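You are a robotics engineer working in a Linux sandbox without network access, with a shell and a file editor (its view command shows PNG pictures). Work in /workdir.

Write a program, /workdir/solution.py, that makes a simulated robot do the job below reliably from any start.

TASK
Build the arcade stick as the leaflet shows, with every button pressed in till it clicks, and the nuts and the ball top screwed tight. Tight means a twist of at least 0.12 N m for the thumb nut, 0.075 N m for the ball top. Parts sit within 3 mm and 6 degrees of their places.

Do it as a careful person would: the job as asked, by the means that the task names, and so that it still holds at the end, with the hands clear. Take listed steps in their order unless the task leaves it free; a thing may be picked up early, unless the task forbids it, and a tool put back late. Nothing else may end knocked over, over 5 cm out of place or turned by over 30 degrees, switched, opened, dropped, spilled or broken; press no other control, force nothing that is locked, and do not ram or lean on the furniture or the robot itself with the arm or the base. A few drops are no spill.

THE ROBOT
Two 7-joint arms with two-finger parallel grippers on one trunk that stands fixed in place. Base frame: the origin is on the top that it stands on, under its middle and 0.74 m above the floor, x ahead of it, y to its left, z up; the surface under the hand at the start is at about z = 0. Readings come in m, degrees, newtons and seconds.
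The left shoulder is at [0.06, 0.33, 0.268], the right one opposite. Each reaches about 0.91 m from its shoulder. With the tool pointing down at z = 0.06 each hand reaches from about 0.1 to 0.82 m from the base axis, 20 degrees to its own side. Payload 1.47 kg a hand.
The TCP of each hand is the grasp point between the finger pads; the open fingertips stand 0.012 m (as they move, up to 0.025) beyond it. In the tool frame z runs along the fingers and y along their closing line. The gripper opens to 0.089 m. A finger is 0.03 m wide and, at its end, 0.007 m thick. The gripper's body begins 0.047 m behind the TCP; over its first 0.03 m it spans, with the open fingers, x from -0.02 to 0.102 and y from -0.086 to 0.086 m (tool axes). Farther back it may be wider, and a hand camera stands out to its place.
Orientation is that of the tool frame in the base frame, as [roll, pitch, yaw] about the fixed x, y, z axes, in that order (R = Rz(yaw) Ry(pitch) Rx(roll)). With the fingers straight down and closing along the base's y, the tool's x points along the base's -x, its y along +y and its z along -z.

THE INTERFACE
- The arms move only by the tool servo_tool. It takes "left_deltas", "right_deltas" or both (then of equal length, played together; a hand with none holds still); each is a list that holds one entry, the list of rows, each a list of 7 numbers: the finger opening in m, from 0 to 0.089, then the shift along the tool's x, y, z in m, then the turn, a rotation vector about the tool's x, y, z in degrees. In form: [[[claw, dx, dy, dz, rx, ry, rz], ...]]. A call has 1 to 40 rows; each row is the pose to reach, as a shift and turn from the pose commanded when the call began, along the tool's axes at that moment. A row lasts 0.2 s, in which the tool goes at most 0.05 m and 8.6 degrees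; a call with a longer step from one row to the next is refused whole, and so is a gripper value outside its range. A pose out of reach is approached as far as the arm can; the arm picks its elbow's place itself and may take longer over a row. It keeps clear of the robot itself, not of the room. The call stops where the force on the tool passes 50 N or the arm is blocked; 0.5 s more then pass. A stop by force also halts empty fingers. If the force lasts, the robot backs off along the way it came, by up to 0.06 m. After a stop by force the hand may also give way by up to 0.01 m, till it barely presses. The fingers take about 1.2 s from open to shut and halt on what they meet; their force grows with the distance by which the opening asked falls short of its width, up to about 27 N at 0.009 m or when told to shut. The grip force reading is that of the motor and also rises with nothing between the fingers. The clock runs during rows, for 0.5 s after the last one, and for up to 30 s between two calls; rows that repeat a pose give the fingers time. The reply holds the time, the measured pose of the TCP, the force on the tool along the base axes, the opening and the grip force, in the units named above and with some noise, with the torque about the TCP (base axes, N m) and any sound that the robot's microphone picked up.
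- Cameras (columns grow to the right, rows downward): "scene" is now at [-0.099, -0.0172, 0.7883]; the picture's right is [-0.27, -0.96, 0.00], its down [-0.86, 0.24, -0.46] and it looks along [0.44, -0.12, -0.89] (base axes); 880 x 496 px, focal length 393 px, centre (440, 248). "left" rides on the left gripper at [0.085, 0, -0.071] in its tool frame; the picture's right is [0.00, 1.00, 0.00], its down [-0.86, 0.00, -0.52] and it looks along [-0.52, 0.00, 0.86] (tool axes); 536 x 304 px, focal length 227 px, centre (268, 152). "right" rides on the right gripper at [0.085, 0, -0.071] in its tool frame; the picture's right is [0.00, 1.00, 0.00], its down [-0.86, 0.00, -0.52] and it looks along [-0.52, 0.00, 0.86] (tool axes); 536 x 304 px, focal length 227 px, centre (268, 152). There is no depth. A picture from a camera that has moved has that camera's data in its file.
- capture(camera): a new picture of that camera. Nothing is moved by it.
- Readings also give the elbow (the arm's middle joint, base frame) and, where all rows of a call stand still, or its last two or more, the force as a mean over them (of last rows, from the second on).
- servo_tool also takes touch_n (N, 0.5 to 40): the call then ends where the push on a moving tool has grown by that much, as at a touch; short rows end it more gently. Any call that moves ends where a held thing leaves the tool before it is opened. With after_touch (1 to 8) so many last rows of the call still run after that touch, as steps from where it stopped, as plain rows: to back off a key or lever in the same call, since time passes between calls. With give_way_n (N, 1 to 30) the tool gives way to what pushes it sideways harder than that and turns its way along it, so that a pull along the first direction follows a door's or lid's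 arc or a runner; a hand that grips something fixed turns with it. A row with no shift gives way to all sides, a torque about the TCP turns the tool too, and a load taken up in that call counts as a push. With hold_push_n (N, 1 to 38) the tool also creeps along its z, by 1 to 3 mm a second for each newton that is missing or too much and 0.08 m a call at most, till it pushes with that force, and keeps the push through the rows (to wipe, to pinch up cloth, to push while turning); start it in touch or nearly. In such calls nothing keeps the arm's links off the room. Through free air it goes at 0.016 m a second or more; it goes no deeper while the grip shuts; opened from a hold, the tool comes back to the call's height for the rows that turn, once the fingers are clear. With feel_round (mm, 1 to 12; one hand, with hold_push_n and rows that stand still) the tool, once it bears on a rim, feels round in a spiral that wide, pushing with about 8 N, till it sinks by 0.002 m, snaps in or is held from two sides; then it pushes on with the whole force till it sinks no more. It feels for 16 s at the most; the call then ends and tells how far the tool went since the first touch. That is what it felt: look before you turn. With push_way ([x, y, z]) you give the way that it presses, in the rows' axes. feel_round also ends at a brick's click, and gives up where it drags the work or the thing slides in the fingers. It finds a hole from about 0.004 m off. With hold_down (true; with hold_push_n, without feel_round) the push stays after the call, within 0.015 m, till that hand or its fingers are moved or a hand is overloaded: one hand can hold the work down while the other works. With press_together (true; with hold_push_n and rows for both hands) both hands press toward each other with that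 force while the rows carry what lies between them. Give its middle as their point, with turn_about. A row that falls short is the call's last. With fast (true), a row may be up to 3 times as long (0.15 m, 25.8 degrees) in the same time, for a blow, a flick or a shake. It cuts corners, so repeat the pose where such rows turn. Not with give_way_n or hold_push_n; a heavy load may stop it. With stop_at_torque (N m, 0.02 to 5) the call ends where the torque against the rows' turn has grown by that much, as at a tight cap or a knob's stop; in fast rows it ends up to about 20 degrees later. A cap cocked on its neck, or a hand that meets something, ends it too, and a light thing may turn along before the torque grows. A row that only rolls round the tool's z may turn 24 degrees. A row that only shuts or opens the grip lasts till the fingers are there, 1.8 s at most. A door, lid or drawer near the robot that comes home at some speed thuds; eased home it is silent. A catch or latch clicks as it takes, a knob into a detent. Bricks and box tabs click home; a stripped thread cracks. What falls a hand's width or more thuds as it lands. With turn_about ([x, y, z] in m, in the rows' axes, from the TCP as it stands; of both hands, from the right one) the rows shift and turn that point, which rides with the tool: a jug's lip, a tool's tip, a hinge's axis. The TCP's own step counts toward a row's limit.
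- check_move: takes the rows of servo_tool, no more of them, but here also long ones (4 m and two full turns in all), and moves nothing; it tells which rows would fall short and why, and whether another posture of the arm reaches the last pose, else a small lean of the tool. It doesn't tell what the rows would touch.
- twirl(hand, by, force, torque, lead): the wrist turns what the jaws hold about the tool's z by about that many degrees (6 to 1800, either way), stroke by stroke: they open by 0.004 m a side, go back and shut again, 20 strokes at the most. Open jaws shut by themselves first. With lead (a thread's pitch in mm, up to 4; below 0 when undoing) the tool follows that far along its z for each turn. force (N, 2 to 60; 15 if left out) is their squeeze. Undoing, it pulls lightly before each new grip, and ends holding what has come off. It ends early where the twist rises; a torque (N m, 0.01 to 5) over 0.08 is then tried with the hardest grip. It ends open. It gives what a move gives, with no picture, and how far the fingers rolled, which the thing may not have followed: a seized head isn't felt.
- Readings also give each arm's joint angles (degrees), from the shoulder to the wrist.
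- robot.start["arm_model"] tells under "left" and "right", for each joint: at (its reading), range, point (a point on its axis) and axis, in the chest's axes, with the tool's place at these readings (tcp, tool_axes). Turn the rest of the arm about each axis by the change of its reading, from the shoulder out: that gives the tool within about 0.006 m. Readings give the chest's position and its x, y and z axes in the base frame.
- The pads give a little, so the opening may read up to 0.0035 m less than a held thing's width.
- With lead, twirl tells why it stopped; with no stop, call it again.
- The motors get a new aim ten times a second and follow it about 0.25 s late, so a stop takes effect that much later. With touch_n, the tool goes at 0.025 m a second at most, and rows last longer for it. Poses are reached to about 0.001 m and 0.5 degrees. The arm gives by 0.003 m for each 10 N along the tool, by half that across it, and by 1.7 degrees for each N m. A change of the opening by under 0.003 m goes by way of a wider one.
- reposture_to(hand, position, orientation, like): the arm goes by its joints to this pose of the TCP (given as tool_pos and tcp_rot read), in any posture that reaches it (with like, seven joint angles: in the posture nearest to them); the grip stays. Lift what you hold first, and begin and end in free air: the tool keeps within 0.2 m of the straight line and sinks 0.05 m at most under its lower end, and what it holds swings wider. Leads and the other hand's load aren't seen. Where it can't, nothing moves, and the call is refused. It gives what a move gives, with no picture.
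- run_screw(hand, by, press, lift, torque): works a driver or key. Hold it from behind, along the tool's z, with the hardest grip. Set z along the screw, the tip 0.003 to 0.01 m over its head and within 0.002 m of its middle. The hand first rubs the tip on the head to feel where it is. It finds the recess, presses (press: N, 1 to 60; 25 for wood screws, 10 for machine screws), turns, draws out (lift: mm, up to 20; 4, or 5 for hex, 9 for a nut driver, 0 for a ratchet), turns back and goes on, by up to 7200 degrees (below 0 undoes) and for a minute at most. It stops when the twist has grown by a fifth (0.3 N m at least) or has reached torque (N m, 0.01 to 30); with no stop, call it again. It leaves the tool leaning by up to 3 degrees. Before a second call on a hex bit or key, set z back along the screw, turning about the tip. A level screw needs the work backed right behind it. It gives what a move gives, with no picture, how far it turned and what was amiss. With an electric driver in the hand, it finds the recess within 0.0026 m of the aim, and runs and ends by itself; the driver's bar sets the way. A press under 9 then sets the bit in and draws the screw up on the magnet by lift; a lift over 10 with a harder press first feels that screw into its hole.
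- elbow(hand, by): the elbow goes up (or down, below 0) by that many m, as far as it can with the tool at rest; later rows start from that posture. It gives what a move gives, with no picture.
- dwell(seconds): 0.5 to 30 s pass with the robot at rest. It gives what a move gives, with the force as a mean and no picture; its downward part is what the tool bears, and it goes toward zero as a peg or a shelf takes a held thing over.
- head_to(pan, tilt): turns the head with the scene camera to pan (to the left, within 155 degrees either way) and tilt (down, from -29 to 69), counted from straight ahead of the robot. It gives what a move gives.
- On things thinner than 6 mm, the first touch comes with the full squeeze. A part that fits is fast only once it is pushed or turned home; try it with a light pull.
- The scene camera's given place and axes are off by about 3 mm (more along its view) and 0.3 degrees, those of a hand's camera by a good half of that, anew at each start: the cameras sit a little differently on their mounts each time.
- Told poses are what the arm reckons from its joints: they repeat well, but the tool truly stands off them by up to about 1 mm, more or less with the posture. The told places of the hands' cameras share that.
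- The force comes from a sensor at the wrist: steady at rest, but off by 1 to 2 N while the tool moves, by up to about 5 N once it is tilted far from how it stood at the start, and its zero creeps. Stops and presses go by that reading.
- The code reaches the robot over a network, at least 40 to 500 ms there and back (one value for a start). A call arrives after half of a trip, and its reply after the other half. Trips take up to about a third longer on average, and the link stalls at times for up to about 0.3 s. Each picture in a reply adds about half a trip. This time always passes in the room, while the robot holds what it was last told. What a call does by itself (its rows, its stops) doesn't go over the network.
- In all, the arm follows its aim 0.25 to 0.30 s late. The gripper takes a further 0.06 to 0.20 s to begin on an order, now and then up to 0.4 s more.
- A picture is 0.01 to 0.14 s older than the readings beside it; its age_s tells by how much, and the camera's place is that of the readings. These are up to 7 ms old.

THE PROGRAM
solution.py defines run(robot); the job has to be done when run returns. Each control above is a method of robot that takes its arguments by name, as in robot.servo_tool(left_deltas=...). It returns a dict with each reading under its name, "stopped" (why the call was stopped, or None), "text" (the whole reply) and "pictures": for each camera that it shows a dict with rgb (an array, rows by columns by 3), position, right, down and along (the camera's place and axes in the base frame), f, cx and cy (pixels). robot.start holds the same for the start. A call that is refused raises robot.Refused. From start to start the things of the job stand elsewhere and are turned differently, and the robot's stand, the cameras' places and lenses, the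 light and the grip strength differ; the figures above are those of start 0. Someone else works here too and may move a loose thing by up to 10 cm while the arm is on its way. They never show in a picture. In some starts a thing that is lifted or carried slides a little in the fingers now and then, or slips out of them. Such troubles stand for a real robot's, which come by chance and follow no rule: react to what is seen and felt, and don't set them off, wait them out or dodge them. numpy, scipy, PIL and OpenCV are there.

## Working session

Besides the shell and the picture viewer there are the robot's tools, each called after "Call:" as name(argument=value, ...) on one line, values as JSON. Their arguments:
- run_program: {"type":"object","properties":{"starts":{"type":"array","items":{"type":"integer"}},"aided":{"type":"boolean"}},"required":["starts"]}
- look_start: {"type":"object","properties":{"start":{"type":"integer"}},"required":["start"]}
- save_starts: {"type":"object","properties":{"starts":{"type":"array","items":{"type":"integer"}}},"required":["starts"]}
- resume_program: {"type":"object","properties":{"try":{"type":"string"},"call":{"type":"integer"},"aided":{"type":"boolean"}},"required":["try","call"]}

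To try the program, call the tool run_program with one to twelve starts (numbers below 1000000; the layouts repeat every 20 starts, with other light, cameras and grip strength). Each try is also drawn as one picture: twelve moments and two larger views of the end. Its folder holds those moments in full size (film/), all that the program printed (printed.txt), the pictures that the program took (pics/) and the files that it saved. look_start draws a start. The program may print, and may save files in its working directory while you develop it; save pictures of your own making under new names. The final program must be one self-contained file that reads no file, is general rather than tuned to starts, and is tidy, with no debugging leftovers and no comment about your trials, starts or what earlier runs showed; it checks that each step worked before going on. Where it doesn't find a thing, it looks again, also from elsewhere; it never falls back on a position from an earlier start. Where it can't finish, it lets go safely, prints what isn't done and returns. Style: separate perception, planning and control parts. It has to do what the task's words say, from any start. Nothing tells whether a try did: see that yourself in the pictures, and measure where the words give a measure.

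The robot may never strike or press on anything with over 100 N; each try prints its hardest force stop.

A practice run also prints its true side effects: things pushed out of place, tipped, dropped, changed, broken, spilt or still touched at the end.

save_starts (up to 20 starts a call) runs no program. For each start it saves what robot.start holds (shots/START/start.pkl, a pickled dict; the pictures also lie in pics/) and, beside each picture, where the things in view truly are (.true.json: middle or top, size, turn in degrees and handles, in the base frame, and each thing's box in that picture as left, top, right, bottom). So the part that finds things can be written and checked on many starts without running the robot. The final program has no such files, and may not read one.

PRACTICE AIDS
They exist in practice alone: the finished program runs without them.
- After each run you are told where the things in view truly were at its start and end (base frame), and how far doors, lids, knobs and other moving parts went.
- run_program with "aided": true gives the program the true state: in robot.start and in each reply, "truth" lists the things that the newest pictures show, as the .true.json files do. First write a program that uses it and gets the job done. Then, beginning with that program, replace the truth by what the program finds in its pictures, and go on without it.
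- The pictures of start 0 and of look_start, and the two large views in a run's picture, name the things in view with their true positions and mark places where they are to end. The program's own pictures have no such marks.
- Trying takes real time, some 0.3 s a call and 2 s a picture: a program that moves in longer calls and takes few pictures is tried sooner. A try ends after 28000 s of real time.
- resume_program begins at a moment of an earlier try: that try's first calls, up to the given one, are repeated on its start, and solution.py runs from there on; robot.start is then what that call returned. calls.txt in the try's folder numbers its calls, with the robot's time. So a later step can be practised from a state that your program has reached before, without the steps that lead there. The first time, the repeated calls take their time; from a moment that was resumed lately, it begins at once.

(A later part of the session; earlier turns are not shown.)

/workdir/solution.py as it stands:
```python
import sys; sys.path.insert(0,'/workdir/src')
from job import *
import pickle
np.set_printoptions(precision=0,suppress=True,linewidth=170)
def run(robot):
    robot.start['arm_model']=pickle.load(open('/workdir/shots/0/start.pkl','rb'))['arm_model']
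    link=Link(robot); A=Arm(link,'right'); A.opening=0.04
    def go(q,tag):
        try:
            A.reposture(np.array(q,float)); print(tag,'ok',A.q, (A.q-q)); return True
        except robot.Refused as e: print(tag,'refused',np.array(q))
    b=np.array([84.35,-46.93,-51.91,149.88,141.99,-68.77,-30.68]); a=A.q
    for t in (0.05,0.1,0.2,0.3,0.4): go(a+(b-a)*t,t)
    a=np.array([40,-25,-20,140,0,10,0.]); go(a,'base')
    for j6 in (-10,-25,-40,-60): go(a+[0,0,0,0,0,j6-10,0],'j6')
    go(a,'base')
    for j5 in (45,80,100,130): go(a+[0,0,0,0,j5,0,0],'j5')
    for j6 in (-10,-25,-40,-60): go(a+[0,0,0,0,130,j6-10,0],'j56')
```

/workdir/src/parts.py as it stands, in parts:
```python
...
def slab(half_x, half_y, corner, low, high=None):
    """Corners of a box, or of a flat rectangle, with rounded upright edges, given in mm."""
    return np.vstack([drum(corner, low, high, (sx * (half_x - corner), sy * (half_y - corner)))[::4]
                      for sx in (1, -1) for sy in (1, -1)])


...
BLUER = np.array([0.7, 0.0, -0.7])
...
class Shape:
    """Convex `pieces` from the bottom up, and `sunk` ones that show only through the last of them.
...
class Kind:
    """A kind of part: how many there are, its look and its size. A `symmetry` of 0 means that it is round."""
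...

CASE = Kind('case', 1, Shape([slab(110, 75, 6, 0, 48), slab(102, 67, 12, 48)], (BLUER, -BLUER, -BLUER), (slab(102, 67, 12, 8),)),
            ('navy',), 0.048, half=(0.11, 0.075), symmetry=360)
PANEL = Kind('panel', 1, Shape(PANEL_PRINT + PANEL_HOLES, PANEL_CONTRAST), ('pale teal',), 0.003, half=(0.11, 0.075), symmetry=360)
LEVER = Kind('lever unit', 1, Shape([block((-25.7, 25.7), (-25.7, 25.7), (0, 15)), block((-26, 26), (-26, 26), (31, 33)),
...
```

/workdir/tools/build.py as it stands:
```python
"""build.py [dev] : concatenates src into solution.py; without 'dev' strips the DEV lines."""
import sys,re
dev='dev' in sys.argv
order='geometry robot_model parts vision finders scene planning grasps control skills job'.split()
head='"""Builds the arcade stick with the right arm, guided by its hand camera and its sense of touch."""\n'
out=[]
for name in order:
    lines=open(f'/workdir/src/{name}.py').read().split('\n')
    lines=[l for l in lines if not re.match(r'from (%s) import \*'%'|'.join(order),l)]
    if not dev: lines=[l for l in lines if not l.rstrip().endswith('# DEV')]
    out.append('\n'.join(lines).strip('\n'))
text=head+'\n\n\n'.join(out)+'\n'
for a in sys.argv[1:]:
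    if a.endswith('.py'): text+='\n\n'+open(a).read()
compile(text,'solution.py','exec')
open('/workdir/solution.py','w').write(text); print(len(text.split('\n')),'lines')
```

```bash
cd /workdir && python3 - <<'E'
s=open('src/parts.py').read()
old=s[s.index("CASE = Kind("):s.index("PANEL = Kind(")]
new='''CASE_WALLS = np.vstack([slab(106.5, 71.5, 6, 0), slab(109, 74, 6, 4, 44), slab(109.5, 74.5, 6, 48)])

CASE = Kind('case', 1, Shape([CASE_WALLS, slab(101.7, 66.7, 12, 48)], (BLUER, -BLUER, -BLUER), (slab(102.8, 67.8, 12, 8.2),)),
            ('navy',), 0.048, half=(0.11, 0.075), symmetry=360)
'''
s=s.replace(old,new)
open('src/parts.py','w').write(s)
E
python3 tools/build.py dev
```

```text
1863 lines
```

Call:
run_program(starts=[40,42,41,43], aided=true)

```text
start 40: the program ran to its end; ended at 1164 s after 524 calls; force stops 0; side effects: none; picture: runs/022_start40/film.png
truly, at the start (base frame, m): encoder board middle [0.477, 0.232, 0.006], turned 29.0 degrees; lever unit middle [0.443, -0.051, 0.042], turned 17.0 degrees; control panel middle [0.283, 0.132, 0.014], turned 3.0 degrees; shaft sleeve middle [0.459, 0.006, 0.019], turned 106.0 degrees; dust washer middle [0.46, 0.071, 0.011], turned 83.0 degrees; thumb nut middle [0.379, -0.039, 0.008], turned -54.0 degrees; thumb nut middle [0.072, -0.153, 0.008], turned 117.0 degrees; thumb nut middle [0.458, -0.175, 0.008], turned -7.0 degrees; thumb nut middle [0.447, -0.38, 0.008], turned 82.0 degrees; orange button middle [0.405, -0.195, 0.014], turned -50.0 degrees; orange button middle [0.339, -0.371, 0.014], turned 128.0 degrees; teal button middle [0.317, -0.244, 0.014], turned -13.0 degrees; teal button middle [0.117, -0.216, 0.014], turned -159.0 degrees; teal button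 middle [0.218, -0.304, 0.014], turned 118.0 degrees; white button middle [0.149, -0.055, 0.014], turned 134.0 degrees; white button middle [0.259, -0.235, 0.014], turned -132.0 degrees
truly, at the end (base frame, m): encoder board middle [0.295, -0.121, 0.019], turned -90.0 degrees; lever unit middle [0.258, -0.023, 0.05], turned 90.0 degrees; control panel middle [0.265, -0.08, 0.05], turned -89.0 degrees; shaft sleeve middle [0.459, 0.006, 0.019], turned 106.0 degrees; dust washer middle [0.46, 0.071, 0.011], turned 83.0 degrees; thumb nut middle [0.328, -0.178, 0.059], turned -126.0 degrees; thumb nut middle [0.2, 0.016, 0.059], turned -163.0 degrees; thumb nut middle [0.202, -0.18, 0.059], turned -102.0 degrees; thumb nut middle [0.326, 0.018, 0.059], turned 64.0 degrees; orange button middle [0.283, -0.449, 0.014], turned -98.0 degrees; orange button middle [0.229, -0.083, 0.045], turned -140.0 degrees; orange button middle [0.351, -0.344, 0.014], turned 128.0 degrees; teal button middle [0.267, -0.082, 0.045], turned 35.0 degrees; teal button middle [0.272, -0.158, 0.045], turned 101.0 degrees; teal button middle [0.275, -0.12, 0.045], turned 133.0 degrees; white button middle [0.149, -0.055, 0.014], turned 134.0 degrees
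trouble: there is no free way to the place 512
trouble: there is no free way to the place 513
trouble: there is no free way to the place 513
trouble: there is no free way to the place 513
Stopped because there is no free way to the place. Not done: orange button, orange button, white button, white button, white button, shaft sleeve, dust washer, ball top.

start 42: the program ran to its end; ended at 684 s after 251 calls; force stops 0; side effects: none; picture: runs/022_start42/film.png
truly, at the start (base frame, m): encoder board middle [0.478, -0.355, 0.006], turned 58.0 degrees; lever unit middle [0.419, -0.246, 0.042], turned -180.0 degrees; control panel middle [0.224, -0.145, 0.014], turned 2.0 degrees; shaft sleeve middle [0.501, -0.682, 0.019], turned -95.0 degrees; dust washer middle [0.399, -0.172, 0.011], turned 83.0 degrees; thumb nut middle [0.422, -0.488, 0.008], turned -49.0 degrees; thumb nut middle [0.409, -0.577, 0.008], turned -176.0 degrees; thumb nut middle [0.409, -0.725, 0.008], turned 112.0 degrees; thumb nut middle [0.463, -0.461, 0.008], turned 11.0 degrees; orange button middle [0.323, -0.719, 0.014], turned 92.0 degrees; orange button middle [0.291, -0.629, 0.014], turned -143.0 degrees; orange button middle [0.202, -0.723, 0.014], turned 25.0 degrees; teal button middle [0.2, -0.642, 0.014], turned -86.0 degrees; teal button middle [0.007, -0.629, 0.014], turned -70.0 degrees; teal button middle [0.124, -0.677, 0.014], turned 138.0 degrees; white button middle [0.155, -0.272, 0.014], turned 99.0 degrees
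truly, at the end (base frame, m): encoder board middle [0.295, -0.42, 0.019], turned -90.0 degrees; lever unit middle [0.259, -0.322, 0.05], turned -90.0 degrees; control panel middle [0.266, -0.38, 0.05], turned -90.0 degrees; shaft sleeve middle [0.501, -0.682, 0.019], turned -95.0 degrees; dust washer middle [0.399, -0.172, 0.011], turned 83.0 degrees; thumb nut middle [0.328, -0.282, 0.062], turned -171.0 degrees; thumb nut middle [0.409, -0.577, 0.008], turned -176.0 degrees; thumb nut middle [0.409, -0.725, 0.008], turned 112.0 degrees; thumb nut middle [0.397, -0.287, 0.008], turned 53.0 degrees; orange button middle [0.323, -0.719, 0.014], turned 92.0 degrees; orange button middle [0.291, -0.629, 0.014], turned -143.0 degrees; white button middle [0.155, -0.272, 0.014], turned 99.0 degrees; white button middle [0.254, -0.562, 0.014], turned -170.0 degrees; ball top middle [0.504, -0.61, 0.016], turned -145.0 degrees; washer stand middle [0.399, -0.172, 0.008], turned 83.0 degrees; arcade stick case middle [0.265, -0.38, 0.031], turned -90.0 degrees
trouble: the thumb nut did not get tight 147
trouble: the thumb nut does not go in 184
trouble: the thumb nut does not go in 213
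trouble: the thumb nut does not go in 242
Stopped because the thumb nut does not go in. Not done: thumb nut, thumb nut, thumb nut, thumb nut, teal button, teal button, teal button, orange button, orange button, orange button, white button, white button, white button, shaft sleeve, dust washer, ball top.

start 41: the program ran to its end; ended at 698 s after 248 calls; force stops 0; side effects: none; picture: runs/022_start41/film.png
truly, at the start (base frame, m): encoder board middle [0.432, -0.2, 0.006], turned 61.0 degrees; lever unit middle [0.427, 0.138, 0.042], turned -168.0 degrees; control panel middle [0.196, 0.063, 0.014], turned -19.0 degrees; shaft sleeve middle [0.471, -0.406, 0.019], turned -159.0 degrees; dust washer middle [0.396, 0.055, 0.011], turned 78.0 degrees; thumb nut middle [0.124, -0.189, 0.008], turned 146.0 degrees; thumb nut middle [0.457, -0.346, 0.008], turned -113.0 degrees; thumb nut middle [0.475, -0.095, 0.008], turned -113.0 degrees; thumb nut middle [0.411, -0.439, 0.008], turned -129.0 degrees; orange button middle [0.451, -0.522, 0.014], turned 123.0 degrees; teal button middle [0.324, -0.525, 0.014], turned 25.0 degrees; teal button middle [0.322, -0.428, 0.014], turned -156.0 degrees; white button middle [0.414, -0.035, 0.014], turned -7.0 degrees; white button middle [0.224, -0.344, 0.014], turned 153.0 degrees; ball top middle [0.393, -0.3, 0.016], turned -176.0 degrees; washer stand middle [0.396, 0.055, 0.008], turned 78.0 degrees
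truly, at the end (base frame, m): encoder board middle [0.295, -0.221, 0.019], turned -90.0 degrees; lever unit middle [0.258, -0.123, 0.05], turned -180.0 degrees; control panel middle [0.265, -0.181, 0.05], turned -90.0 degrees; shaft sleeve middle [0.471, -0.406, 0.019], turned -159.0 degrees; dust washer middle [0.396, 0.055, 0.011], turned 78.0 degrees; thumb nut middle [0.327, -0.083, 0.063], turned 125.0 degrees; thumb nut middle [0.393, -0.101, 0.008], turned -37.0 degrees; thumb nut middle [0.475, -0.095, 0.008], turned -113.0 degrees; thumb nut middle [0.411, -0.439, 0.008], turned -129.0 degrees; orange button middle [0.26, -0.4, 0.014], turned 76.0 degrees; orange button middle [0.149, -0.542, 0.014], turned 4.0 degrees; orange button middle [0.451, -0.522, 0.014], turned 123.0 degrees; teal button middle [0.324, -0.525, 0.014], turned 25.0 degrees; teal button middle [0.322, -0.428, 0.014], turned -156.0 degrees; teal button middle [0.176, -0.432, 0.014], turned -69.0 degrees; white button middle [0.104, -0.424, 0.014], turned 124.0 degrees
trouble: the thumb nut did not get tight 144
trouble: the thumb nut does not go in 181
trouble: the thumb nut does not go in 210
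trouble: the thumb nut does not go in 239
Stopped because the thumb nut does not go in. Not done: thumb nut, thumb nut, thumb nut, thumb nut, teal button, teal button, teal button, orange button, orange button, orange button, white button, white button, white button, shaft sleeve, dust washer, ball top.

start 43: the program ran to its end; ended at 423 s after 183 calls; force stops 0; side effects: none; picture: runs/022_start43/film.png
truly, at the start (base frame, m): encoder board middle [0.476, -0.484, 0.006], turned 146.0 degrees; lever unit middle [0.393, -0.189, 0.042], turned 95.0 degrees; control panel middle [0.196, -0.105, 0.014], turned -26.0 degrees; shaft sleeve middle [0.232, -0.704, 0.019], turned -100.0 degrees; dust washer middle [0.475, -0.206, 0.011], turned 125.0 degrees; thumb nut middle [0.326, -0.601, 0.008], turned -17.0 degrees; thumb nut middle [0.406, -0.413, 0.008], turned -163.0 degrees; thumb nut middle [0.384, -0.465, 0.008], turned 54.0 degrees; thumb nut middle [0.016, -0.507, 0.008], turned -133.0 degrees; orange button middle [0.285, -0.546, 0.014], turned -106.0 degrees; orange button middle [0.099, -0.468, 0.014], turned 179.0 degrees; orange button middle [0.379, -0.705, 0.014], turned -37.0 degrees; teal button middle [0.495, -0.598, 0.014], turned -172.0 degrees; teal button middle [0.268, -0.609, 0.014], turned -132.0 degrees; teal button middle [0.212, -0.749, 0.014], turned 90.0 degrees; white button middle [0.042, -0.711, 0.014], turned -85.0 degrees
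truly, at the end (base frame, m): encoder board middle [0.169, -0.571, 0.006], turned -136.0 degrees; lever unit middle [0.253, -0.317, 0.05], turned -91.0 degrees; control panel middle [0.196, -0.105, 0.014], turned -26.0 degrees; shaft sleeve middle [0.232, -0.704, 0.019], turned -100.0 degrees; dust washer middle [0.475, -0.206, 0.011], turned 125.0 degrees; thumb nut middle [0.326, -0.601, 0.008], turned -17.0 degrees; thumb nut middle [0.406, -0.413, 0.008], turned -163.0 degrees; thumb nut middle [0.384, -0.465, 0.008], turned 54.0 degrees; thumb nut middle [0.016, -0.507, 0.008], turned -133.0 degrees; orange button middle [0.285, -0.546, 0.014], turned -106.0 degrees; orange button middle [0.099, -0.468, 0.014], turned 179.0 degrees; orange button middle [0.379, -0.705, 0.014], turned -37.0 degrees; teal button middle [0.495, -0.598, 0.014], turned -172.0 degrees; teal button middle [0.268, -0.609, 0.014], turned -132.0 degrees; teal button middle [0.212, -0.749, 0.014], turned 90.0 degrees; white button middle [0.042, -0.711, 0.014], turned -85.0 degrees
trouble: the encoder board does not go in 88
trouble: the encoder board does not go in 117
trouble: the encoder board does not go in 146
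trouble: the encoder board does not go in 175
Stopped because the encoder board does not go in. Not done: encoder board, panel, thumb nut, thumb nut, thumb nut, thumb nut, teal button, teal button, teal button, orange button, orange button, orange button, white button, white button, white button, shaft sleeve, dust washer, ball top.
```

```bash
cd /workdir && cut -c1-230 runs/022_start40/log.txt
```

```text
  picture 5 10.0 [ 366.3 -300.   345. ] [-89. -37.  69. 102.  20. 120. 152.]
  picture 9 16.5 [363.9 113.7 185.4] [-77. -10. 140. 122. -33.  41.  87.]
  picture 13 23.6 [ 364.3 -121.3  185.3] [ 12. -36.  32. 163.  -6.  25.  48.]
  picture 16 27.9 [ 368.6 -338.3  185.4] [ -3. -52.  13. 174. -15.  33.  48.]
  picture 19 33.6 [ 222.8 -356.5  169.8] [-73. -34.  65. 145.  13.  97. 151.]
  picture 22 39.4 [ 104.2 -121.7  185.3] [-20.  64. 141. 162. -52. 106. 147.]
  picture 26 45.8 [104.  114.1 185.3] [-33.  -2. 131. 126. -33.  62. 116.]
  picture 30 54.4 [255.8 101.3 141.8] [-73.  -9. 137. 124.   8.  50. -80.]
  picture 33 58.8 [255.7 101.6 141.6] [-62. -12. 125. 124.  13.  50.  26.]
  picture 36 63.3 [255.5 101.5 141.7] [-45. -22. 106. 123.  26.  54. 127.]
calibration [-0.17  0.63  2.21 -0.05 -0.01 -0.01  0.12] [283.05 131.79  12.  ] 3.032558292889451 0.8467362868959198 0.8790658882402002
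room -0.4961872451077267 [[-0.32550000000001567, 0.11799999999997524, 0.5275000000000005], [0.13949999999997442, 0.4629999999999679, 0.5400000000000005]] case [264.6 -79.7   0. ] -90.08416662121822
   lever unit 1 [(442, -51, np.float64(0.91))]
   encoder board 1 [(476, 233, np.float64(0.88))]
   thumb nut 4 [(458, -174, np.float64(0.99)), (378, -39, np.float64(0.94)), (446, -381, np.float64(1.01)), (72, -152, np.float64(1.01))]
   teal button 3 [(315, -243, np.float64(0.92)), (218, -305, np.float64(0.95)), (116, -216, np.float64(0.82))]
   orange button 3 [(404, -194, np.float64(0.91)), (340, -371, np.float64(0.82)), (282, -450, np.float64(0.79))]
   white button 3 [(282, -386, np.float64(0.97)), (259, -236, np.float64(1.1)), (148, -55, np.float64(1.09))]
   shaft sleeve 1 [(458, 7, np.float64(0.71))]
   dust washer 1 [(459, 70, np.float64(0.99))]
   ball top 1 [(444, -271, np.float64(0.75))]
STEP lever unit [-58  -6] 37 66.0
 approach lever unit [442.41 -51.24   0.  ]  1.2
  picture 41 76.5 [443.  -50.9 141.8] [-89. -12. 123. 123.  14.  51.   9.]
   seen [442.71 -51.27   0.  ] 0.0 0.68 1.0 TRUE [443, -51, 42] yaw 17.0 tilt 0 z [0.0, 0.083]
   grip 0.052 [-0.02  0.02  0.07]
 insert lever unit 2.6
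  picture 49 91.5 [259.1 -22.  177.3] [ -9. -35.  61. 140.  34.  63. -60.]
   held [-0.89  0.32  0.  ] [259.37 -22.13 130.1 ] 89.9 0.71 0.75 TRUE [259, -21, 172] yaw 90.0 tilt 0 z [0.13, 0.213]
   case [264.65 -79.97] -90.09 0.73 0.56
     # 51 servo_tool 96.8 ["stopped in row 6 (right hand): the force on the tool changed by as much as was asked; the commanded pose now lies on the row's line, as far along as the tool got"] [ 0.6 -0.4 -1.3]
   left 8.3 [ 0.11 -0.49] TRUE [259, -22, 58] yaw 90.0 tilt 0 z [0.016, 0.099]
     # 52 servo_tool 114.9 ['the right tool went since the first touch: [-0.0009, -0.0019, -0.0001]'] [-0.9  1.5  5.4]
   left 0.0 [-0.59 -2.39] TRUE [258, -23, 50] yaw 89.0 tilt 0 z [0.008, 0.091]
  picture 56 120.4 [255.8 -25.2 173.9] [ -6. -34.  59. 142.  32.  61. -58.]
   case [264.19 -80.86] -89.87 0.61 0.85
   sits lever unit [-0.1  -1.03] 0.61 1.0
STEP encoder board [40 30] 56 120.4
 approach encoder board [476.45 232.55   0.  ] leaning 7.3
  picture 60 128.2 [471.9 230.1 124.4] [ 49.  34.   6.  98. -50.  23.  67.]
   seen [476.63 231.84   0.  ] -0.4 0.79 1.0 TRUE [477, 232, 6] yaw 29.0 tilt 0 z [0.0, 0.011]
   grip 0.04 [ 0.01 -0.15  0.01]
  picture 67 141.3 [435.7 -86.5 123.9] [ 46.   7.   1. 131. -46.  54. 124.]
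     # 69 servo_tool 146.6 ["stopped in row 4 (right hand): the force on the tool changed by as much as was asked; the commanded pose now lies on the row's line, as far along as the tool got"] [-0.1  0.1  0.5]
 approach encoder board [440.19 -89.69   0.  ]  1.0
  picture 75 155.0 [440.2 -89.2 120.6] [ 19.   5.  14. 130.  -2.  45.  79.]
   not there
  picture 79 162.0 [313.9 164.  185. ] [ 53.  14.  21. 112. -44.  54. 100.]
 approach encoder board [438.63 -89.56   0.  ]  0.8
  picture 83 170.4 [439.  -89.4 120.2] [ 25.   5.   8. 131.  -1.  44.  79.]
   seen [439.44 -90.45   0.  ] -0.0 0.74 1.0 TRUE [440, -90, 6] yaw -45.0 tilt 0 z [0.0, 0.011]
   grip 0.04 [-0.07  0.21  0.32]
 insert encoder board 5.9
  picture 90 183.2 [ 293.6 -120.3  155.7] [ 23. -27.  19. 154.  11.  52. 123.]
   held [-0.17  0.45 -0.  ] [ 293.52 -120.39  129.6 ] -89.7 0.59 0.81 TRUE [294, -120, 136] yaw -89.0 tilt 0 z [0.13, 0.141]
   case [263.96 -81.86] -89.91 0.52 0.7
   left -0.6 [0.2  0.48] TRUE [295, -122, 19] yaw -90.0 tilt 0 z [0.013, 0.024]
  picture 96 193.3 [ 294.5 -122.4  155.9] [ 21. -27.  20. 154.  12.  52. 122.]
   case [264.12 -82.  ] -89.95 0.6 0.8
   sits encoder board [-0.25 -0.17] 0.6 1.0
STEP panel (0, 0) 96 193.3
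 approach panel [283.68 131.78  12.  ]  3.4
  picture 100 204.2 [282.7 140.9 129.7] [  49.   41.    5.   79.   24.   93. -143.]
   seen [283.3 132.   12. ] -0.3 0.86 0.68 TRUE [283, 132, 14] yaw 3.0 tilt 0 z [0.012, 0.015]
   grip 0.0595 [0.46 0.08 0.61]
  picture 107 217.1 [382.8 -81.1 153.9] [  16.   -9.    5.  147.   60.   49. -120.]
   case [264.16 -81.87] -89.52 0.45 0.34
 insert panel 10.2
  picture 112 226.1 [272.5 -81.4 154.2] [ 144.   62. -123.  164.   87.   94. -124.]
   held [-0.58 -0.71 -0.52] [263.51 -82.85 129.98] -89.4 0.77 0.5 TRUE [263, -82, 131] yaw -89.0 tilt 0 z [0.129, 0.133]
     # 114 servo_tool 231.2 ["stopped in row 6 (right hand): the force on the tool changed by as much as was asked; the commanded pose now lies on the row's line, as far along as the tool got"] [ 0.  -0.3 -1.9]
   left 0.6 [-0.06  0.08] TRUE [264, -81, 50] yaw -89.0 tilt 0 z [0.048, 0.052]
  picture 118 236.0 [272.7 -80.8 153.9] [ 144.   62. -123.  164.   87.   94. -124.]
   case [264.54 -81.46] -89.36 0.87 0.64
STEP thumb nut [-98  63] 118 236.0
 approach thumb nut [ 446.36 -380.77    0.  ]  2.2
  picture 122 243.0 [ 446.8 -380.6  123.6] [  98.   21. -106.  141.   27.   48. -118.]
   seen [ 446.58 -380.44    0.  ] 0.0 0.87 1.0 TRUE [447, -380, 8] yaw 82.0 tilt 0 z [0.0, 0.016]
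   grip 0.0195 [-0.25  0.51  0.3 ]
   refused [ 101.   18. -108.  142.   24.   47. -115.] [114.  -2. -61. 130.  -3.  51. -66.]
 insert thumb nut 4.1
  picture 130 258.4 [325.6  16.1 158.4] [110.  -2. -57. 130.  -2.  51. -66.]
   held [ 0.06 -0.83  0.  ] [325.53  15.73 129.7 ] 30.5 0.86 0.62 TRUE [325, 16, 138] yaw 112.0 tilt 0 z [0.13, 0.146]
   case [264.61 -81.01] -89.3 0.76 0.88
     # 132 servo_tool 263.6 ["stopped in row 4 (right hand): the force on the tool changed by as much as was asked; the commanded pose now lies on the row's line, as far along as the tool got"] [ 0.  -0.3  0.8]
   left 6.3 [-0.05  1.19] TRUE [326, 20, 71] yaw 111.0 tilt 1 z [0.063, 0.079]
     # 133 servo_tool 281.2 ['the right tool went since the first touch: [-0.0036, -0.0034, -0.0011]'] [-0.5  0.1  8.6]
     # 134 servo_tool 282.6 ["stopped in row 2 (right hand): the force on the tool changed by as much as was asked; the commanded pose now lies on the row's line, as far along as the tool got"] [-0.7  0.1  2.1]
   left 5.2 [-4.35 -2.71] TRUE [323, 16, 71] yaw 100.0 tilt 15 z [0.06, 0.082]
     # 135 servo_tool 290.0 ['the right tool went since the first touch: [0.0038, 0.0014, -0.0073]', 'stopped in row 2 (right hand): it sank and bears again, or is held from two sides; the commanded pose is now the measured one'] 
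     # 177 servo_tool 395.0 ['stopped in row 6 (right hand): the torque grew by the amount asked; the commanded pose is now the measured one'] [ 0.  -0.7  1.6]
   strokes 14 22 -0.2999999999999947 TRUE [326, 17, 59] yaw 103.0 tilt 0 z [0.051, 0.067]
     # 179 twirl 410.9 ['fingers rolled: 21.0', 'strokes: 2', 'stopped: the twist at the wrist rose to the torque asked for'] [ 0.1 -0.1  1.1]
  picture 183 416.3 [326.3  17.4 158.6] [ 86.  -1. -34. 130.  -1.  51. -74.]
   case [264.18 -80.94] -89.16 0.78 0.89
   sits thumb nut [ 0.36 -0.92] 0.92 1.0
STEP thumb nut [98 63] 183 416.3
   posture off [  80.    2.  -38.  134.    1.   45. -108.] [  67.    1.  -25.  134.    1.   45. -108.]
 approach thumb nut [378.28 -38.72   0.  ]  0.7
  picture 187 422.4 [378.6 -38.  123.5] [  80.    2.  -38.  134.    2.   45. -108.]
   seen [378.45 -39.31   0.  ] 0.0 0.76 1.0 TRUE [379, -39, 8] yaw -54.0 tilt 0 z [0.0, 0.016]
   grip 0.0184 [-0.33  0.73  0.9 ]
 insert thumb nut 2.4
  picture 194 436.4 [ 328.  -176.8  159.8] [  9. -29.  20. 154.  12.  54. -86.]
   held [-0.47 -0.89  0.  ] [ 327.67 -177.92  130.4 ] -44.2 0.9 0.58 TRUE [328, -178, 139] yaw -98.0 tilt 0 z [0.131, 0.147]
   case [264.3  -81.06] -89.28 0.84 0.3
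     # 196 servo_tool 441.3 ["stopped in row 4 (right hand): the force on the tool changed by as much as was asked; the commanded pose now lies on the row's line, as far along as the tool got"] [-0.6 -0.9  1.3]
   left 0.1 [-0.71  0.09] TRUE [328, -179, 64] yaw -97.0 tilt 0 z [0.056, 0.072]
     # 238 servo_tool 550.8 ['stopped in row 5 (right hand): the torque grew by the amount asked; the commanded pose is now the measured one'] [ 0.1 -0.6  1.4]
   strokes 14 22 -0.5999999999999894 TRUE [328, -178, 59] yaw -99.0 tilt 0 z [0.051, 0.067]
     # 240 twirl 566.5 ['fingers rolled: 10.0', 'strokes: 2', 'stopped: the twist at the wrist rose to the torque asked for'] [ 0.  -0.5  1. ]
  picture 244 571.8 [ 329.2 -178.5  159.1] [ 16. -28.  13. 154.   7.  53. -98.]
   case [264.36 -80.98] -89.24 0.78 0.23
   sits thumb nut [-0.66 -0.55] 0.92 1.0
STEP thumb nut [ 98 -63] 244 571.8
 approach thumb nut [ 458.19 -174.95    0.  ]  0.8
  picture 248 578.6 [ 458.2 -175.1  123.7] [ 21.   1.   0. 135.   0.  44. -99.]
   seen [ 458.29 -175.18    0.  ] 0.0 0.83 1.0 TRUE [458, -175, 8] yaw -7.0 tilt 0 z [0.0, 0.016]
   grip 0.0195 [-0.68 -0.27  0.3 ]
   posture off [ 23.   2.  -3. 130.   6.  73. -80.] [ 46.   2. -26. 130.   7.  73. -81.]
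 insert thumb nut 11.4
  picture 258 599.2 [ 202.5 -179.3  158.3] [ 157.   96. -128.  164.   55.  106.  -55.]
   held [-0.28 -0.35 -0.  ] [ 202.32 -180.    129.7 ] -74.3 0.85 0.43 TRUE [203, -180, 138] yaw -81.0 tilt 0 z [0.13, 0.146]
   case [264.41 -81.16] -89.17 0.83 0.28
     # 260 servo_tool 604.0 ["stopped in row 4 (right hand): the force on the tool changed by as much as was asked; the commanded pose now lies on the row's line, as far along as the tool got"] [0.2 0.  1.3]
   left -0.7 [-0.37  0.04] TRUE [202, -180, 64] yaw -79.0 tilt 0 z [0.056, 0.072]
     # 302 servo_tool 715.7 ['stopped in row 7 (right hand): the torque grew by the amount asked; the commanded pose is now the measured one'] [-0.5 -1.9  1.4]
   strokes 14 32 -1.0999999999999899 TRUE [203, -180, 59] yaw -95.0 tilt 0 z [0.051, 0.067]
     # 304 twirl 732.0 ['fingers rolled: 22.0', 'strokes: 2', 'stopped: the twist at the wrist rose to the torque asked for'] [ 0.2 -0.6  1.6]
  picture 308 737.1 [ 202.3 -179.9  158.7] [ 160.   92. -128.  164.   53.  102.  -62.]
   case [264.26 -81.01] -89.16 0.81 0.26
   sits thumb nut [-0.45  0.18] 0.87 1.0
STEP thumb nut [-98 -63] 308 737.1
 approach thumb nut [  72.94 -153.16    0.  ]  17.7
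  picture 318 753.6 [  73.2 -153.5  123.2] [ 170.   66. -121.  163. -126.  -76.  -54.]
   seen [  71.74 -153.01    0.  ] 0.0 0.76 1.0 TRUE [72, -153, 8] yaw 117.0 tilt 0 z [0.0, 0.016]
   grip 0.0195 [ 0.42  0.47 -0.2 ]
   refused [124.  24. -73. 137. -83. -17.   3.] [113.  13. -57. 139. -58.   4.  32.]
 insert thumb nut 4.6
  picture 330 776.4 [199.5  15.7 158.7] [ 91. -14. -22. 143.  -6.  51.  87.]
   held [-1.07  0.88  0.01] [198.96  15.15 130.1 ] 105.9 0.85 0.48 TRUE [200, 16, 138] yaw -137.0 tilt 1 z [0.13, 0.147]
   case [264.1  -81.12] -89.11 0.87 0.47
     # 332 servo_tool 781.3 ["stopped in row 4 (right hand): the force on the tool changed by as much as was asked; the commanded pose now lies on the row's line, as far along as the tool got"] [ 0.3 -0.7  1.8]
   left -0.4 [ 0.16 -0.02] TRUE [201, 16, 64] yaw -134.0 tilt 0 z [0.056, 0.072]
     # 374 servo_tool 889.1 ['stopped in row 7 (right hand): the torque grew by the amount asked; the commanded pose is now the measured one'] [-1.2  1.9  1.9]
   strokes 14 40 -0.6999999999999923 TRUE [200, 16, 59] yaw -137.0 tilt 0 z [0.051, 0.067]
     # 376 twirl 904.9 ['fingers rolled: 11.0', 'strokes: 2', 'stopped: the twist at the wrist rose to the torque asked for'] [ 0.5 -0.4  2.4]
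  picture 380 909.5 [199.4  16.7 158.4] [ 35. -15.  32. 143.  10.  51.  66.]
   case [264.14 -81.16] -89.08 0.87 0.56
   sits thumb nut [0.76 0.02] 0.85 1.0
STEP teal button [2 2] 380 909.5
 approach teal button [ 316.73 -244.34    0.  ]  0.8
  picture 384 915.8 [ 316.9 -244.5  134.8] [  4. -35.  15. 163.  11.  51.  55.]
   seen [ 316.07 -244.06    0.  ] 0.0 0.59 1.0 TRUE [317, -244, 14] yaw -13.0 tilt 0 z [0.0, 0.029]
   grip 0.0323 [ 0.2   0.   -0.23]
 insert teal button 2.0
  picture 391 929.0 [266.4 -83.4 169.8] [ 24. -28.  25. 151.  14.  55.  38.]
   held [-0.41  0.52  0.  ] [265.96 -84.2  129.7 ] 46.0 0.39 0.84 TRUE [266, -83, 144] yaw 34.0 tilt 0 z [0.13, 0.159]
   case [264.5  -81.14] -89.03 0.83 0.77
     # 393 servo_tool 933.8 ["stopped in row 5 (right hand): the force on the tool changed by as much as was asked; the commanded pose now lies on the row's line, as far along as the tool got"] [ 0.1 -0.4  1.8]
   left 5.4 [ 0.25 -0.9 ] TRUE [267, -83, 62] yaw 34.0 tilt 0 z [0.048, 0.077]
     # 394 servo_tool 941.4 ['the right tool went since the first touch: [-0.0019, -0.0004, 0.0004]', 'stopped in row 2 (right hand): it sank and bears again, or is held from two sides; the commanded pose is now the measured one']
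   left -6.4 [-1.65 -0.7 ] TRUE [266, -82, 51] yaw 35.0 tilt 1 z [0.036, 0.065]
     # 399 servo_tool 950.4 ['heard: snap', "stopped in row 4 (right hand): the force on the tool changed by as much as was asked; the commanded pose now lies on the row's line, as far along as the tool got"] [-0.3 -0.5  3.3]
   press 7 heard: snap [-0.7   1.4   0.91]
  picture 403 955.0 [264.8 -83.5 170.2] [ 25. -29.  25. 152.  14.  54.  37.]
   case [264.33 -81.09] -89.02 0.81 0.8
   sits teal button [-0.19 -0.07] 0.73 1.0
STEP teal button [40 10] 403 955.0
 approach teal button [ 216.88 -304.97    0.  ]  10.2
  picture 411 968.8 [ 216.9 -305.2  135.1] [ 112.   49. -132.  161. -141.  -63.   52.]
   seen [ 217.75 -304.15    0.  ] 0.0 0.54 1.0 TRUE [218, -304, 14] yaw 118.0 tilt 0 z [0.0, 0.029]
   grip 0.0328 [-0.03 -0.18  0.17]
   refused [  84.   22.  -77.  139. -100.  -28.   23.] [ 63.   4. -43. 144. -60.   0.  -6.]
 insert teal button 5.0
  picture 423 991.8 [ 274.5 -121.3  169.9] [ 18. -33.  26. 154.  16.  58. -61.]
   held [-1.55 -0.47  0.  ] [ 274.13 -122.82  129.7 ] 16.0 0.4 0.86 TRUE [275, -122, 144] yaw 134.0 tilt 0 z [0.13, 0.159]
   case [264.39 -80.91] -89.08 0.82 0.56
     # 425 servo_tool 996.5 ["stopped in row 5 (right hand): the force on the tool changed by as much as was asked; the commanded pose now lies on the row's line, as far along as the tool got"] [ 0.  -0.4  2.3]
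   left 6.9 [0.15 0.32] TRUE [276, -119, 64] yaw 134.0 tilt 0 z [0.05, 0.078]
     # 426 servo_tool 1000.0 ['the right tool went since the first touch: [-0.0013, -0.0012, -0.0128]', 'stopped in row 2 (right hand): it sank and bears again, or is held from two sides; the commanded pose is now the measured one
   left -6.7 [-1.35 -1.28] TRUE [275, -121, 50] yaw 134.0 tilt 0 z [0.036, 0.065]
     # 431 servo_tool 1008.1 ['heard: snap', "stopped in row 4 (right hand): the force on the tool changed by as much as was asked; the commanded pose now lies on the row's line, as far along as the tool got"] [ 0.5 -0.1  3.6]
   press 7 heard: snap [0.5  0.2  0.71]
  picture 435 1012.6 [ 273.5 -120.6  170.1] [ 20. -33.  24. 155.  16.  57. -60.]
   case [264.35 -80.74] -89.07 0.83 0.56
   sits teal button [-0.09  0.17] 0.7 1.0
STEP teal button [78  6] 435 1012.6
 approach teal button [ 116.82 -216.63    0.  ]  13.4
  picture 444 1028.3 [ 117.  -216.5  134.7] [ 162.   60. -137.  168. -140.  -70.  -24.]
   seen [ 116.67 -216.64    0.  ] 0.0 0.55 1.0 TRUE [117, -216, 14] yaw -159.0 tilt 0 z [0.0, 0.029]
   grip 0.0208 [ 0.01 -0.13  0.87]
 approach teal button [ 116.82 -216.63    0.  ]  10.9
  picture 453 1043.3 [ 116.3 -217.2  135.4] [ 162.   61. -137.  168. -140.  -70.  -24.]
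   not there
 approach teal button [  87.74 -157.59    0.  ]  12.0
  picture 457 1048.8 [  87.8 -157.6  135.3] [ 170.   60. -124.  161. -131.  -72.  -24.]
   seen [  87.79 -157.75    0.  ] 0.0 0.55 1.0 TRUE [88, -158, 14] yaw -142.0 tilt 0 z [0.0, 0.029]
   grip 0.0328 [-0.13  0.14  0.27]
 insert teal button 4.3
  picture 470 1072.8 [ 271.4 -159.   169.8] [  8. -42.  30. 158.  22.  62. -71.]
   held [-1.72 -0.3  -0.  ] [ 270.98 -160.95  129.7 ] -118.9 0.4 0.86 TRUE [272, -159, 144] yaw 99.0 tilt 0 z [0.13, 0.159]
   case [264.33 -80.7 ] -89.05 0.8 0.4
     # 472 servo_tool 1077.5 ["stopped in row 4 (right hand): the force on the tool changed by as much as was asked; the commanded pose now lies on the row's line, as far along as the tool got"] [-0.2 -1.   3.1]
   left 7.2 [-0.27 -0.32] TRUE [272, -157, 64] yaw 99.0 tilt 0 z [0.049, 0.078]
     # 473 servo_tool 1081.2 ['the right tool went since the first touch: [-0.0013, -0.0014, -0.0129]', 'stopped in row 2 (right hand): it sank and bears again, or is held from two sides; the commanded pose is now the measured one
   left -6.5 [-1.47 -2.12] TRUE [271, -159, 50] yaw 99.0 tilt 0 z [0.036, 0.065]
     # 478 servo_tool 1089.5 ['heard: snap', "stopped in row 4 (right hand): the force on the tool changed by as much as was asked; the commanded pose now lies on the row's line, as far along as the tool got"] [-0.8 -0.5  4.7]
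   press 7 heard: snap [0.   0.2  0.71]
  picture 482 1094.0 [ 270.4 -158.6  170.4] [ 10. -42.  28. 159.  21.  61. -69.]
   case [264.56 -80.92] -89.04 0.83 0.37
   sits teal button [-0.03  0.12] 0.69 1.0
STEP orange button [  2 -36] 482 1094.0
 approach orange button [ 404.93 -195.36    0.  ]  0.9
  picture 486 1100.8 [ 404.7 -195.7  134.8] [ 14. -11.   8. 146.   2.  46. -70.]
   seen [ 404.65 -194.44    0.  ] 0.0 0.55 1.0 TRUE [405, -195, 14] yaw -50.0 tilt 0 z [0.0, 0.029]
   grip 0.0328 [0.51 0.5  0.47]
 insert orange button 2.6
  picture 493 1114.7 [230.  -84.4 170.6] [ 19. -37.  35. 154.  23.  60.  35.]
   held [-0.39  0.87  0.  ] [228.77 -84.55 129.8 ] -88.8 0.37 0.85 TRUE [229, -85, 144] yaw -139.0 tilt 0 z [0.13, 0.159]
   case [264.16 -80.77] -89.05 0.89 0.65
   left -1.4 [-0.09 -0.02] TRUE [228, -83, 55] yaw -139.0 tilt 0 z [0.041, 0.07]
     # 500 servo_tool 1128.2 ['heard: snap', "stopped in row 4 (right hand): the force on the tool changed by as much as was asked; the commanded pose now lies on the row's line, as far along as the tool got"] [ 0.  -0.1  3.8]
   press 7 heard: snap [0.31 0.48 0.51]
  picture 504 1132.8 [228.7 -84.4 170.6] [ 19. -37.  35. 154.  23.  60.  36.]
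   case [264.46 -81.1 ] -89.05 0.87 0.63
   sits orange button [ 0.11 -0.02] 0.75 1.0
STEP orange button [ 40 -28] 504 1132.8
 approach orange button [ 339.58 -371.59    0.  ]  0.9
  picture 508 1139.2 [ 339.1 -371.6  134.7] [-18. -31.  10. 161.   7.  50.  31.]
   seen [ 338.89 -370.99    0.  ] 0.0 0.59 1.0 TRUE [339, -371, 14] yaw 128.0 tilt 0 z [0.0, 0.029]
   grip 0.0328 [ 0.13  0.47 -0.23]
TROUBLE there is no free way to the place 512
TROUBLE there is no free way to the place 513
TROUBLE there is no free way to the place 513
TROUBLE there is no free way to the place 513
  picture 516 1153.8 [ 350.7 -344.   135.2] [-18. -29.  16. 160.  10.  49.  34.]
     # 518 servo_tool 1159.0 ["stopped in row 4 (right hand): the force on the tool changed by as much as was asked; the commanded pose now lies on the row's line, as far along as the tool got"] [-0.1 -0.4  3.1]
```

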